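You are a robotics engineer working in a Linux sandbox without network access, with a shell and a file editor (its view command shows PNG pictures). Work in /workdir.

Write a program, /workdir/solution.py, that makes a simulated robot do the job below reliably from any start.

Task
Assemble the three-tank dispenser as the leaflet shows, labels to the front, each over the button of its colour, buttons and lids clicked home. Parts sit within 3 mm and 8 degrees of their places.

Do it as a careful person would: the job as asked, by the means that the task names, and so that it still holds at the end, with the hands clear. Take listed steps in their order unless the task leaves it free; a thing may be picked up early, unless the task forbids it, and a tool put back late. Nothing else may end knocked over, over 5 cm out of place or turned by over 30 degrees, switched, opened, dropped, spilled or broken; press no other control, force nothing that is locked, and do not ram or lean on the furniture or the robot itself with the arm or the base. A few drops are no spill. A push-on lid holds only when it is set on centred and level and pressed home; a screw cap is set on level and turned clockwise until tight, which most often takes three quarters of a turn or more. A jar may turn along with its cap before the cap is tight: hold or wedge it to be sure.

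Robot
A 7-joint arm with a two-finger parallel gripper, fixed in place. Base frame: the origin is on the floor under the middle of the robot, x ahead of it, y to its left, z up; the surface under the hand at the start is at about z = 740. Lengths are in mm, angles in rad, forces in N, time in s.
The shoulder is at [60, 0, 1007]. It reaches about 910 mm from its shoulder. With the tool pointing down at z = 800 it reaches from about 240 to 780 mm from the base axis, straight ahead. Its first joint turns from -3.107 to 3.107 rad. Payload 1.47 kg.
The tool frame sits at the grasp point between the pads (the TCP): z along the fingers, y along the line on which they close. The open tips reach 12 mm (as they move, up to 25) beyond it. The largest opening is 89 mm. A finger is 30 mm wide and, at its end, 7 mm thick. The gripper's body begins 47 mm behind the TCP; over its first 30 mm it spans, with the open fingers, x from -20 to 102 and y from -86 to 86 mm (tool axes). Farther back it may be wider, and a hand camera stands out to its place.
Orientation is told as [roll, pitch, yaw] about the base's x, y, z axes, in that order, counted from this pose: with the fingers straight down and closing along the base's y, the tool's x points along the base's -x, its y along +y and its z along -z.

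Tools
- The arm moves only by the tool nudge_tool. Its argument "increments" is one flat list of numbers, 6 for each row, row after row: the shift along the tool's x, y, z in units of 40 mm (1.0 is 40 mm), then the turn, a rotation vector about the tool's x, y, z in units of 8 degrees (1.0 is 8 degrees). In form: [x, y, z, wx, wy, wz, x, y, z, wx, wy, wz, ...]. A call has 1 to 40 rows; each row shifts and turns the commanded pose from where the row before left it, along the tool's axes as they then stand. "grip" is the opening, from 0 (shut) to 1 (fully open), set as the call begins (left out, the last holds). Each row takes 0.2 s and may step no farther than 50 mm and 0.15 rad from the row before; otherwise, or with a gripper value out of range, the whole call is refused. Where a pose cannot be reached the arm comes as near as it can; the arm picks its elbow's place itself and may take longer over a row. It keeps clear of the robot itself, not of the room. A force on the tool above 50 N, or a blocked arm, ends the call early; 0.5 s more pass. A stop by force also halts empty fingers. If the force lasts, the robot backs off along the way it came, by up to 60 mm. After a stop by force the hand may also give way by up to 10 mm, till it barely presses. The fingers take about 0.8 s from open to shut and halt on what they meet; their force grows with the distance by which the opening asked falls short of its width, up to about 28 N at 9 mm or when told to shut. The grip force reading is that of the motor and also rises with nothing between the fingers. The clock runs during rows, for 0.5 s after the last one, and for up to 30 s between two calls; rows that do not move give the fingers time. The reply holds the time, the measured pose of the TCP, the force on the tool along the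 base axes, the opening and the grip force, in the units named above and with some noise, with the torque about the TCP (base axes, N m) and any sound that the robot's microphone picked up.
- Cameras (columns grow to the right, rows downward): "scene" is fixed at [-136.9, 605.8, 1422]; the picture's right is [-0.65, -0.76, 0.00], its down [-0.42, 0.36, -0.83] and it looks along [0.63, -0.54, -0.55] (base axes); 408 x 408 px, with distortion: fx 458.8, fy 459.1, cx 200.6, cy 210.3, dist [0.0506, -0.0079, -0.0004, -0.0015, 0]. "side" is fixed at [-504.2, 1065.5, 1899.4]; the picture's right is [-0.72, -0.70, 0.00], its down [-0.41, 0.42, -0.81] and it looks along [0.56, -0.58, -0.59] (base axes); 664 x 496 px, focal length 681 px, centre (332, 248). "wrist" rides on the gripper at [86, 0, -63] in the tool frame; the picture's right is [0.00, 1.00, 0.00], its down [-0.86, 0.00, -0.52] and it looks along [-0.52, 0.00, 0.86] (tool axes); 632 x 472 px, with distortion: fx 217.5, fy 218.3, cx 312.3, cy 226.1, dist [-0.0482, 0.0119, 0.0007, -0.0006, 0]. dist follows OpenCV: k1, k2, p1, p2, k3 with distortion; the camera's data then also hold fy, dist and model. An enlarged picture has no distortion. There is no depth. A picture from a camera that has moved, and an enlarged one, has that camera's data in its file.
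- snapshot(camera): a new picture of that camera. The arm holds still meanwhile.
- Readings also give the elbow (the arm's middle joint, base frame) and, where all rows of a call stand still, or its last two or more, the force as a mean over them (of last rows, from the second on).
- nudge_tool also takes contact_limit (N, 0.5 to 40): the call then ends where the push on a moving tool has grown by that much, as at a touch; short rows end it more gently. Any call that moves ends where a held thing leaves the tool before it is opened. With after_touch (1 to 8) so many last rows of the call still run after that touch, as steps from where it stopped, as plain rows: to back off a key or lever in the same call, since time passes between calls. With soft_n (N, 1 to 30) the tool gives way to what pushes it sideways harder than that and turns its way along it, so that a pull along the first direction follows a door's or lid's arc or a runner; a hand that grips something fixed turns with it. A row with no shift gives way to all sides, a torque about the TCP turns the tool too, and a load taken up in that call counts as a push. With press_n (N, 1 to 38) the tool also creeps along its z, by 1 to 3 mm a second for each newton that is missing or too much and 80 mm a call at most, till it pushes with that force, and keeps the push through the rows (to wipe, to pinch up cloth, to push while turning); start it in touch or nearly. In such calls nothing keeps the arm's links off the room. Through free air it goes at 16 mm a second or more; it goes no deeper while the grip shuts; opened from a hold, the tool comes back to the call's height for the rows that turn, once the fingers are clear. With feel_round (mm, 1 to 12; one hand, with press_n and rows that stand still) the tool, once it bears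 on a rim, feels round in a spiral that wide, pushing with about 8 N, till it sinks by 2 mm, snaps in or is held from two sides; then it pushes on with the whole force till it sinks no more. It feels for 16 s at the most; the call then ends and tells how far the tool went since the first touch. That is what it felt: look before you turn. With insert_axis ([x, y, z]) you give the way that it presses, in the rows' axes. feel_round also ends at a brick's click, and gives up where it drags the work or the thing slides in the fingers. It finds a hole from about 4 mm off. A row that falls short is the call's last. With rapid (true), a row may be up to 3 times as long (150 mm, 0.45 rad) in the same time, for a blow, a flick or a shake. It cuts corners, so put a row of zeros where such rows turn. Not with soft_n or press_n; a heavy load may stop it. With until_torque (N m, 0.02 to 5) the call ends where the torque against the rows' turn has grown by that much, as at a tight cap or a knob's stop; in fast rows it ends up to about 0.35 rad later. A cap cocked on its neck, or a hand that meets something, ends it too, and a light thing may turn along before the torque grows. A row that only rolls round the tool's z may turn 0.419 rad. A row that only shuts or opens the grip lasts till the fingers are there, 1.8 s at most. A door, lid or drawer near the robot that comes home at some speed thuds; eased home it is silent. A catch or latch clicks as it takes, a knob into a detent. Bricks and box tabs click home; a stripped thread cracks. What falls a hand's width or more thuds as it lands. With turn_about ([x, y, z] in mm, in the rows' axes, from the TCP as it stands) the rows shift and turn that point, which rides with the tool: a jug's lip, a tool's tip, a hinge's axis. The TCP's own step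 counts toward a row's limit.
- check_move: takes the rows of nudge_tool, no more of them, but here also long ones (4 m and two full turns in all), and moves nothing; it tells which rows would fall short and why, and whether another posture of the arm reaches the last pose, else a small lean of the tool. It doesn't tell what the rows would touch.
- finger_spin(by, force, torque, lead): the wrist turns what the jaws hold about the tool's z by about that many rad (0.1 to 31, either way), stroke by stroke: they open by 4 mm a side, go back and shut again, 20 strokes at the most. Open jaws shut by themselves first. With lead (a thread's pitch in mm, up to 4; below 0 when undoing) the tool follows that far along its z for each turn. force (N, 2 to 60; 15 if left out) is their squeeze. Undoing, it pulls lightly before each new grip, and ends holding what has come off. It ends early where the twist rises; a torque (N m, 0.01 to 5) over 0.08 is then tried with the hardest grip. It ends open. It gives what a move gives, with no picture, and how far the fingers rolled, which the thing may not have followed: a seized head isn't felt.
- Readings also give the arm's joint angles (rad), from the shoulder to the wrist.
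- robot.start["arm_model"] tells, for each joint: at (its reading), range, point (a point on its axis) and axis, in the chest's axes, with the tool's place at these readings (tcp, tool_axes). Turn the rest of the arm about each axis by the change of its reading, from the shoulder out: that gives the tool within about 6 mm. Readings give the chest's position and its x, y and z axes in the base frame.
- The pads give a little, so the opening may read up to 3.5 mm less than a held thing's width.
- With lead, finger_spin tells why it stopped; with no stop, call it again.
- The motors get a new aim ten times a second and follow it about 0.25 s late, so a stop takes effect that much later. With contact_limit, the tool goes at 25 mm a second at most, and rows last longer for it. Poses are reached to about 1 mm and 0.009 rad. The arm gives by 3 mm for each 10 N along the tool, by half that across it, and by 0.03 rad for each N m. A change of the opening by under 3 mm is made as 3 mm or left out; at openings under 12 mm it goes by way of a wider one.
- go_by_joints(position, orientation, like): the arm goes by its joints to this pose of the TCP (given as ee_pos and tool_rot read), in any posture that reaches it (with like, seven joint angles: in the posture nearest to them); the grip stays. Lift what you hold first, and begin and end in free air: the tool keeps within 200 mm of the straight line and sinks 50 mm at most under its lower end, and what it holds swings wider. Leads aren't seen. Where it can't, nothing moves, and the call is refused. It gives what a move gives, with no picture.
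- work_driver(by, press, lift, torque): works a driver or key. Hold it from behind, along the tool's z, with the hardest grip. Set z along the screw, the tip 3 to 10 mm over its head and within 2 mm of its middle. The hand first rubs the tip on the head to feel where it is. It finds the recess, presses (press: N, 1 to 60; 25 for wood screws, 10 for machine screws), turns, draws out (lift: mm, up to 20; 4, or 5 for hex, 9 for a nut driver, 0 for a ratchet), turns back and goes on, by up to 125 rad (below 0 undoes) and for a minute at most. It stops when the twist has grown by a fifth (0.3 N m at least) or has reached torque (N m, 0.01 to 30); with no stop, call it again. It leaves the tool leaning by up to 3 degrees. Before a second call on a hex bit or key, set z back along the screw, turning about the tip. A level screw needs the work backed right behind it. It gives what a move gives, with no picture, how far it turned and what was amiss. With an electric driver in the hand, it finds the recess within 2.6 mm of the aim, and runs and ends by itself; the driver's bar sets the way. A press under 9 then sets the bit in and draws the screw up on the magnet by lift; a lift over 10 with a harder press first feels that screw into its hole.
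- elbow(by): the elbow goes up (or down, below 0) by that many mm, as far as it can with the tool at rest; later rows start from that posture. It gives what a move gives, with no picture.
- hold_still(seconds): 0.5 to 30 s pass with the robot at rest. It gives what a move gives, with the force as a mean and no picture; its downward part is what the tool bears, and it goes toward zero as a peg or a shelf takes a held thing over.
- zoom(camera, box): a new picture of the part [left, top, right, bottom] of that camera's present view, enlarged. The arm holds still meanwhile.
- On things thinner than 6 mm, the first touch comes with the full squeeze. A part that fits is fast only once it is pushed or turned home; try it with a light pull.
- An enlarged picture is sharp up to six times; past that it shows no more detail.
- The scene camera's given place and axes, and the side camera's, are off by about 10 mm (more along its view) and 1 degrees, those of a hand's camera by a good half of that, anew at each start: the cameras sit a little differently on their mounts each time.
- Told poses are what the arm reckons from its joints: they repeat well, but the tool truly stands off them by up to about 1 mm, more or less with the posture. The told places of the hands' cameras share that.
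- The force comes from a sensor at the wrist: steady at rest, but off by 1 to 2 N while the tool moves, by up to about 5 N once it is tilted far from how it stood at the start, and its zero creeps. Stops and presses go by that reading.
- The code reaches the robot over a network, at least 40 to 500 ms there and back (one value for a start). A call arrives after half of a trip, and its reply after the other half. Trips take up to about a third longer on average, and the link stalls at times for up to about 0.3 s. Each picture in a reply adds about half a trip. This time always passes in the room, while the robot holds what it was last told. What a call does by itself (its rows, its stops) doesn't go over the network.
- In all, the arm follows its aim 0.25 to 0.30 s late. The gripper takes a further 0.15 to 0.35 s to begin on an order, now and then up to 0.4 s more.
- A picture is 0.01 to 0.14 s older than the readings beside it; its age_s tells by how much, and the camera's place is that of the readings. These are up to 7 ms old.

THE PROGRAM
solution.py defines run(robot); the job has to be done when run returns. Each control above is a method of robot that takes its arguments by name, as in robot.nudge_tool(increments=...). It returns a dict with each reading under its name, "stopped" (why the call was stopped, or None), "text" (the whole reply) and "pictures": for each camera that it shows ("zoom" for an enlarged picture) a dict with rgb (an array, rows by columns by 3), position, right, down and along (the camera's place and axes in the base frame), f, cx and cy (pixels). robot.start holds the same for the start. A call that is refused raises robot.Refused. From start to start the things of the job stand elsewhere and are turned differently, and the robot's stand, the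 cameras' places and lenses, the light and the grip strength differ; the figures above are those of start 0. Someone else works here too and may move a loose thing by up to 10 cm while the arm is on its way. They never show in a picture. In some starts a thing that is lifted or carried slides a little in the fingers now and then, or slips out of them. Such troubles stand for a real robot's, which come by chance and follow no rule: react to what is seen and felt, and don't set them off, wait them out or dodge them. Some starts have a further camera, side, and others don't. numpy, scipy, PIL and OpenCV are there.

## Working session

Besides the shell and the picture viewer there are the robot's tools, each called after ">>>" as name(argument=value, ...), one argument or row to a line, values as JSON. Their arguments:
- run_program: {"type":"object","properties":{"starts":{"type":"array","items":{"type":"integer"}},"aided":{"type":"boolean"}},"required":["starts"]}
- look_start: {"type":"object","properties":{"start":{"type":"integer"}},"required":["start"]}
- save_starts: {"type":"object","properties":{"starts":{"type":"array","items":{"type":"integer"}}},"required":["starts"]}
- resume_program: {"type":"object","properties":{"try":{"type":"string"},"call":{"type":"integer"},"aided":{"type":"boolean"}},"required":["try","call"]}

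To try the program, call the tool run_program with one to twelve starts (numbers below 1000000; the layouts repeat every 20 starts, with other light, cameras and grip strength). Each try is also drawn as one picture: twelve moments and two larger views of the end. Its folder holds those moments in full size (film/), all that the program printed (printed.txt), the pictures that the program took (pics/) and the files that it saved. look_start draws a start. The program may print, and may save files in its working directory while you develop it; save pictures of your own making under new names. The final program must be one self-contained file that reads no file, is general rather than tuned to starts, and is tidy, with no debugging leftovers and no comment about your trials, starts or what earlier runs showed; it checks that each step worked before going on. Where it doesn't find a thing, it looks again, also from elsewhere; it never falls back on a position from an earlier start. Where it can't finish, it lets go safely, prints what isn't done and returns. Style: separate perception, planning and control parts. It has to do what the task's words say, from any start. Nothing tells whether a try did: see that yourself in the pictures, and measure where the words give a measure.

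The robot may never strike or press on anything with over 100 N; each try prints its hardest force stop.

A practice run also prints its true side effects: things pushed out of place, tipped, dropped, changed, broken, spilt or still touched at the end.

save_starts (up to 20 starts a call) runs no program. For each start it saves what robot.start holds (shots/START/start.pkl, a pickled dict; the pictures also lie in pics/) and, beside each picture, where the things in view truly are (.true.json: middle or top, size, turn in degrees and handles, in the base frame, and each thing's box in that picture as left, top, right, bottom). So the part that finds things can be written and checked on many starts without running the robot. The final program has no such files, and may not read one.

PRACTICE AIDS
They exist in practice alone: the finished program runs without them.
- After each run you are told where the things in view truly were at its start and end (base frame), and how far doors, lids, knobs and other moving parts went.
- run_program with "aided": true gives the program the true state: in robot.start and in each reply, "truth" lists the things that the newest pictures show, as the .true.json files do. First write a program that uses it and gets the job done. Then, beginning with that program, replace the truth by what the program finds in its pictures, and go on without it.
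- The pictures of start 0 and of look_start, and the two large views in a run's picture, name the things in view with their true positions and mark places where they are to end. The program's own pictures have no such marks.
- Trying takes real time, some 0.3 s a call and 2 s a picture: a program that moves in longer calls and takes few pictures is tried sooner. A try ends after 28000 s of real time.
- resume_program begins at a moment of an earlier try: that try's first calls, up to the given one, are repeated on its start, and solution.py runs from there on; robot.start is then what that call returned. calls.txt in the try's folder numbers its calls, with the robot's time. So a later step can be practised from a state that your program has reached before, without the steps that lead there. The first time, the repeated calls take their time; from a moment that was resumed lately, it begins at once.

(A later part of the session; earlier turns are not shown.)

View /workdir/view/s78_all.png

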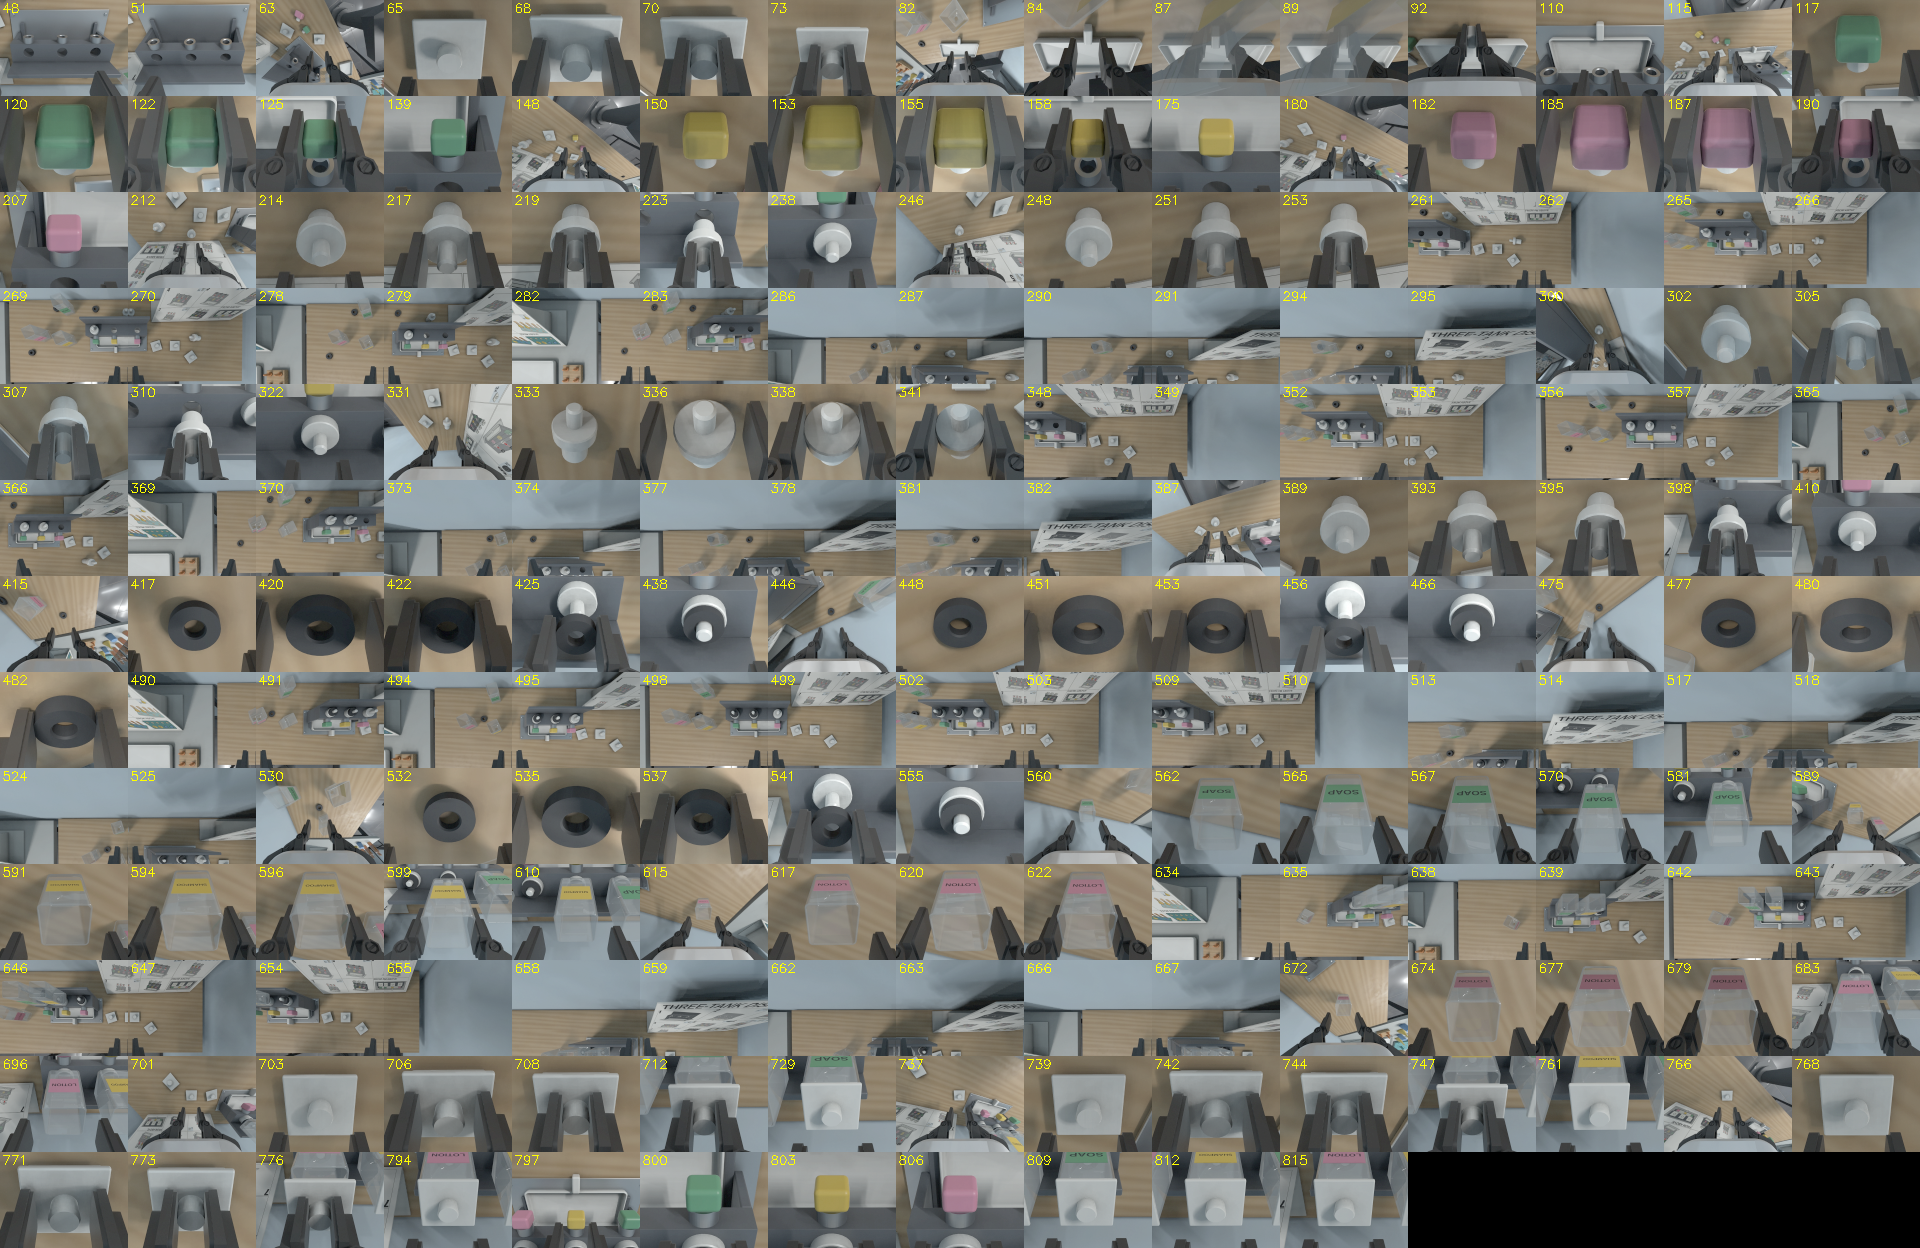

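View /workdir/view/s95_all.png

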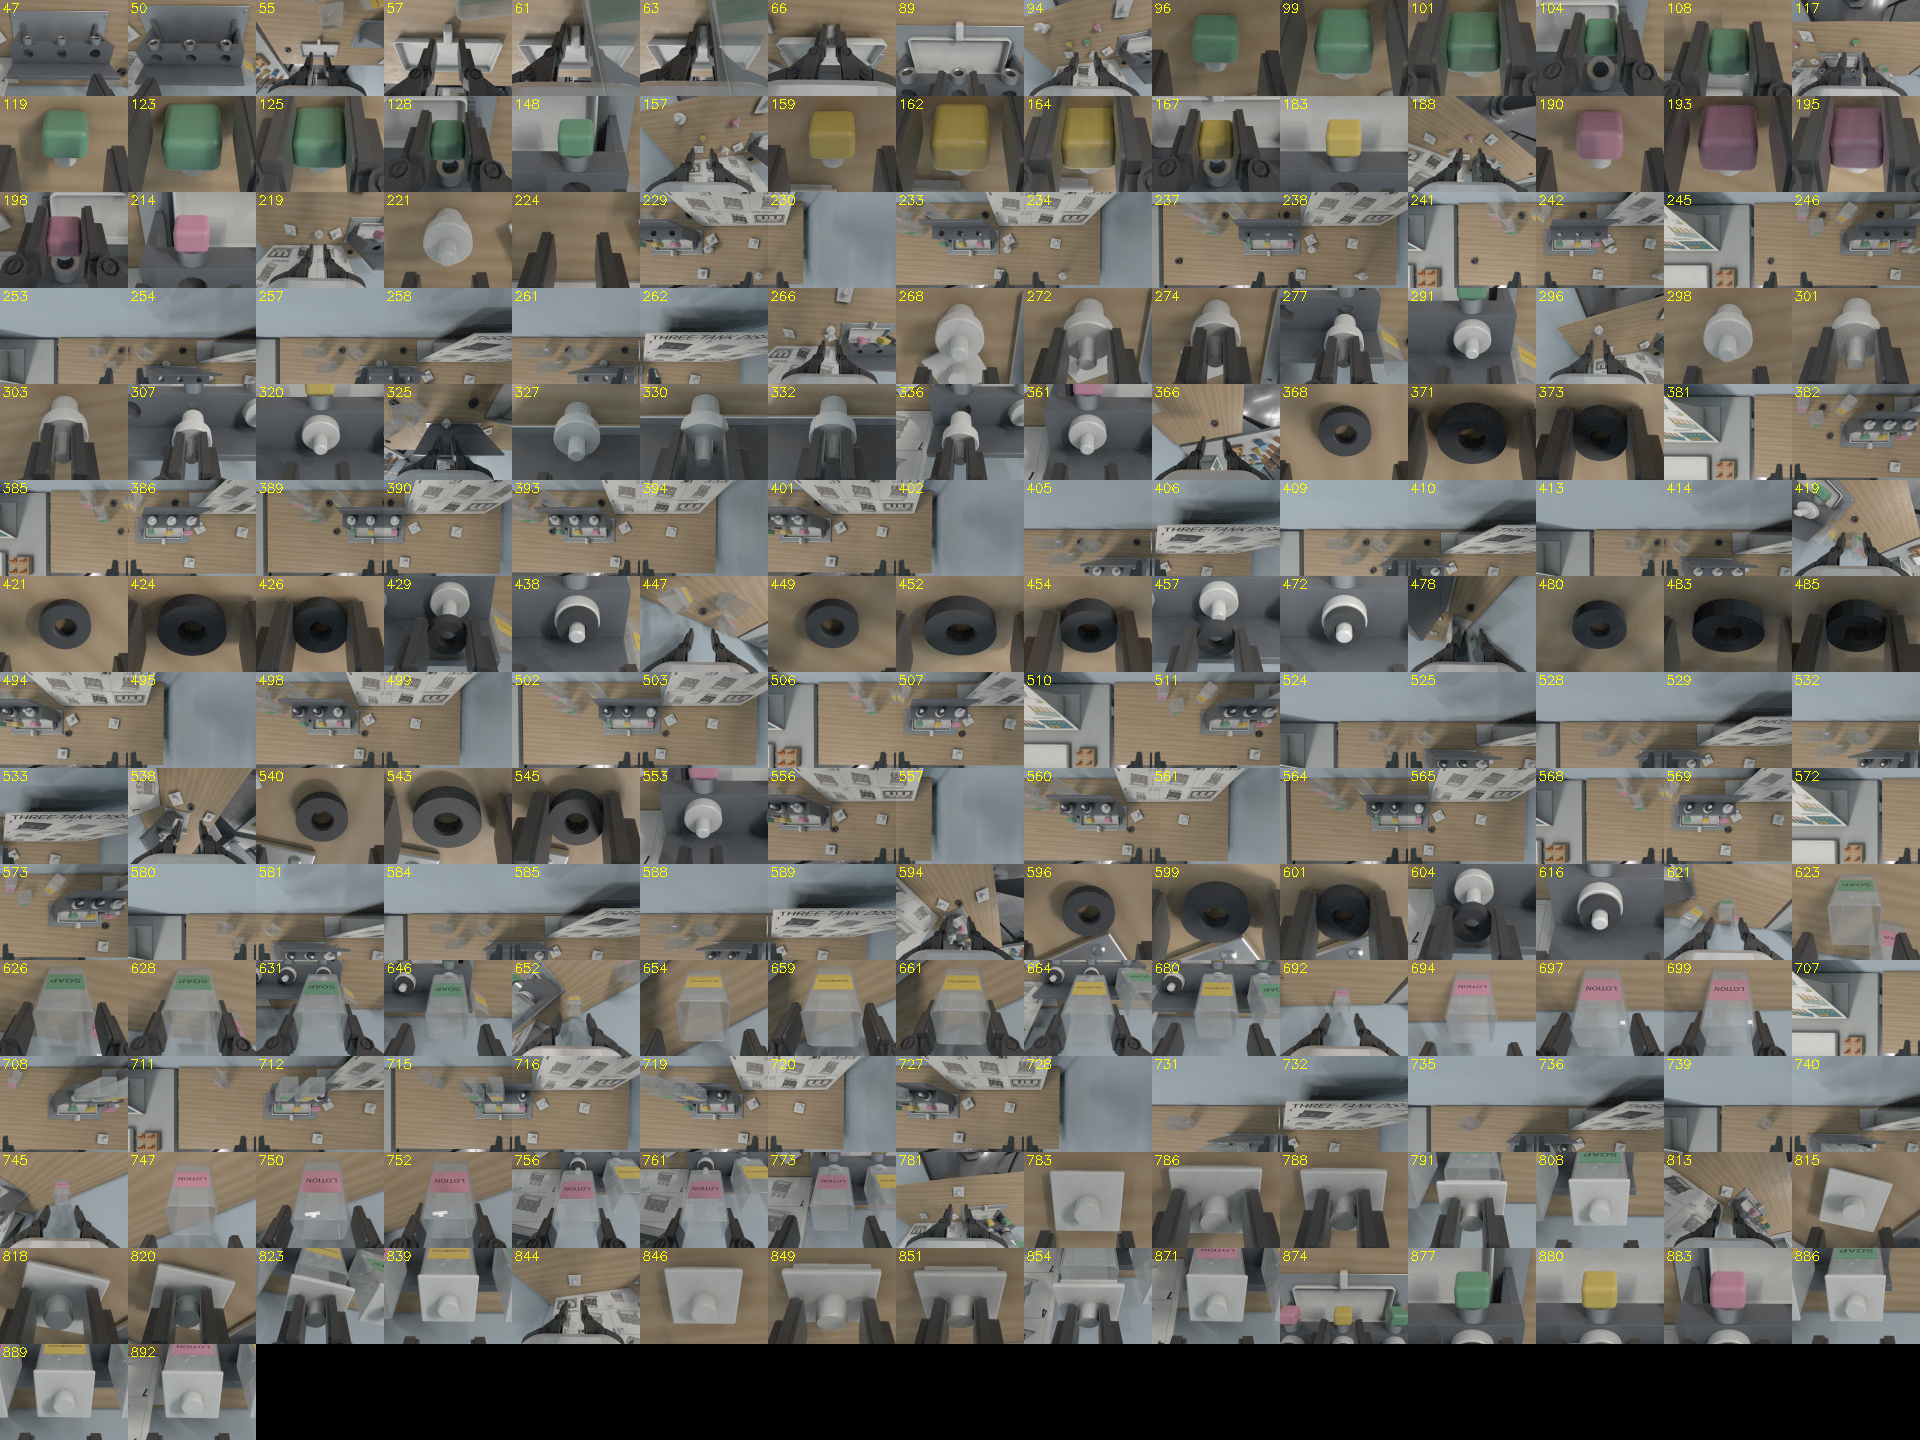

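View /workdir/view/s83_84_all.png

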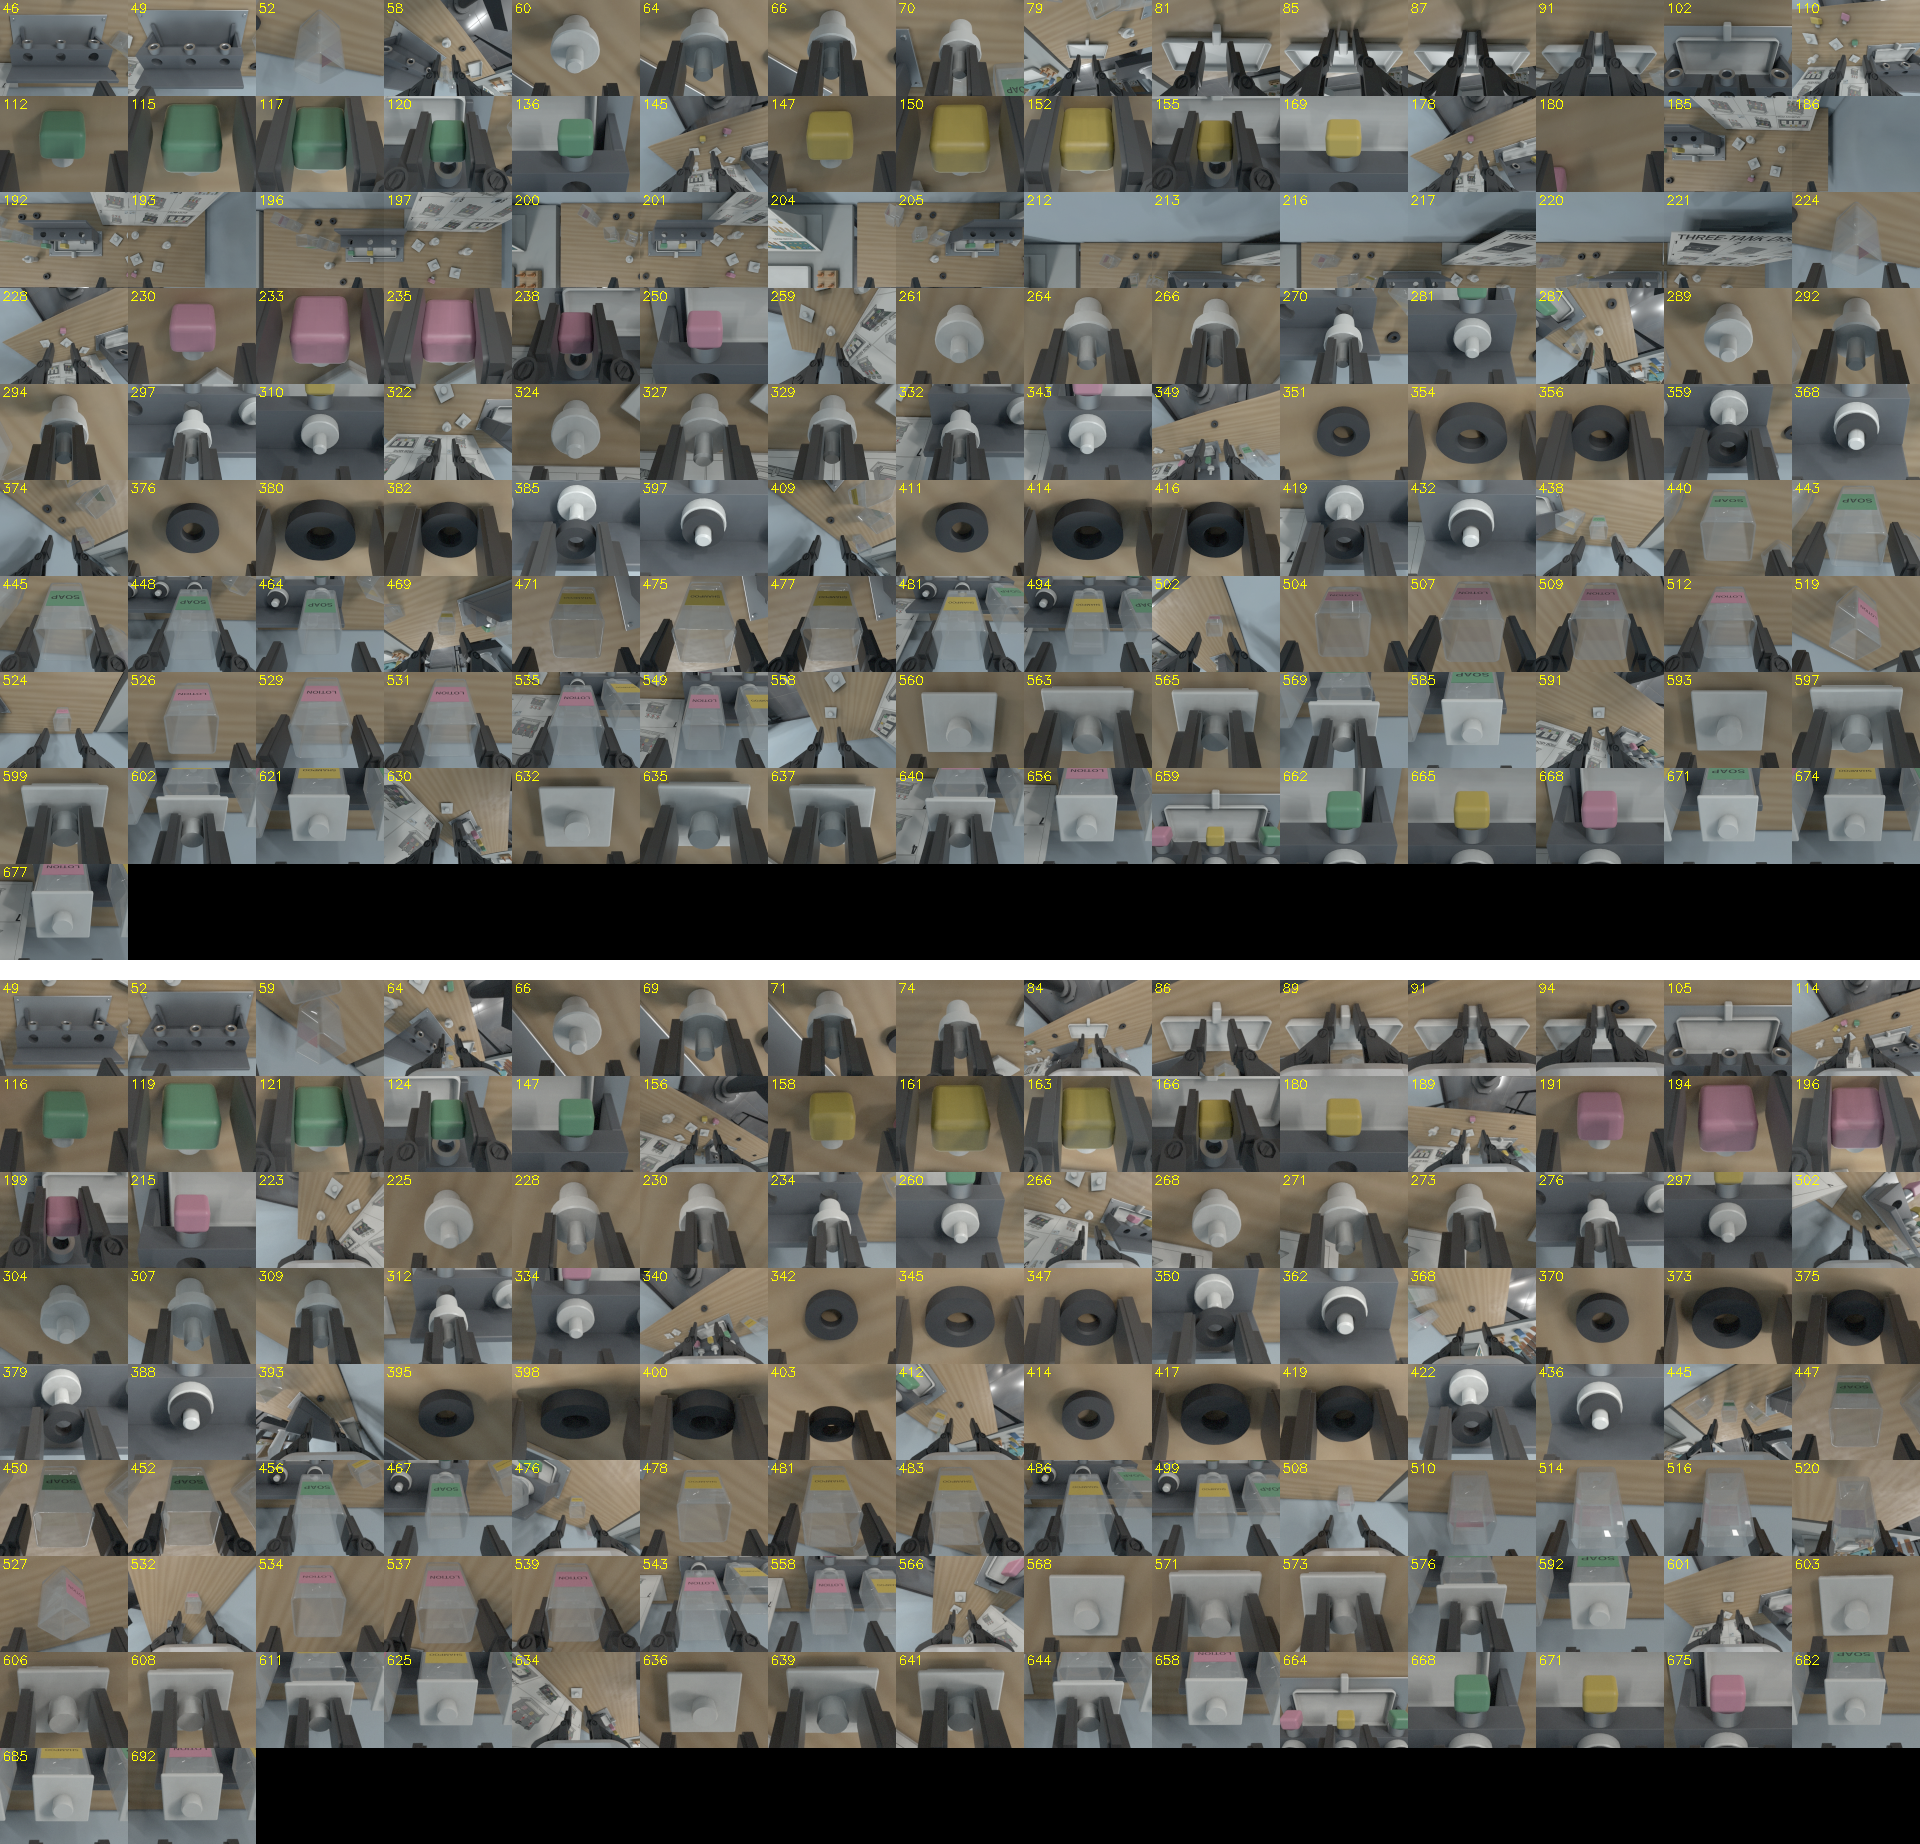

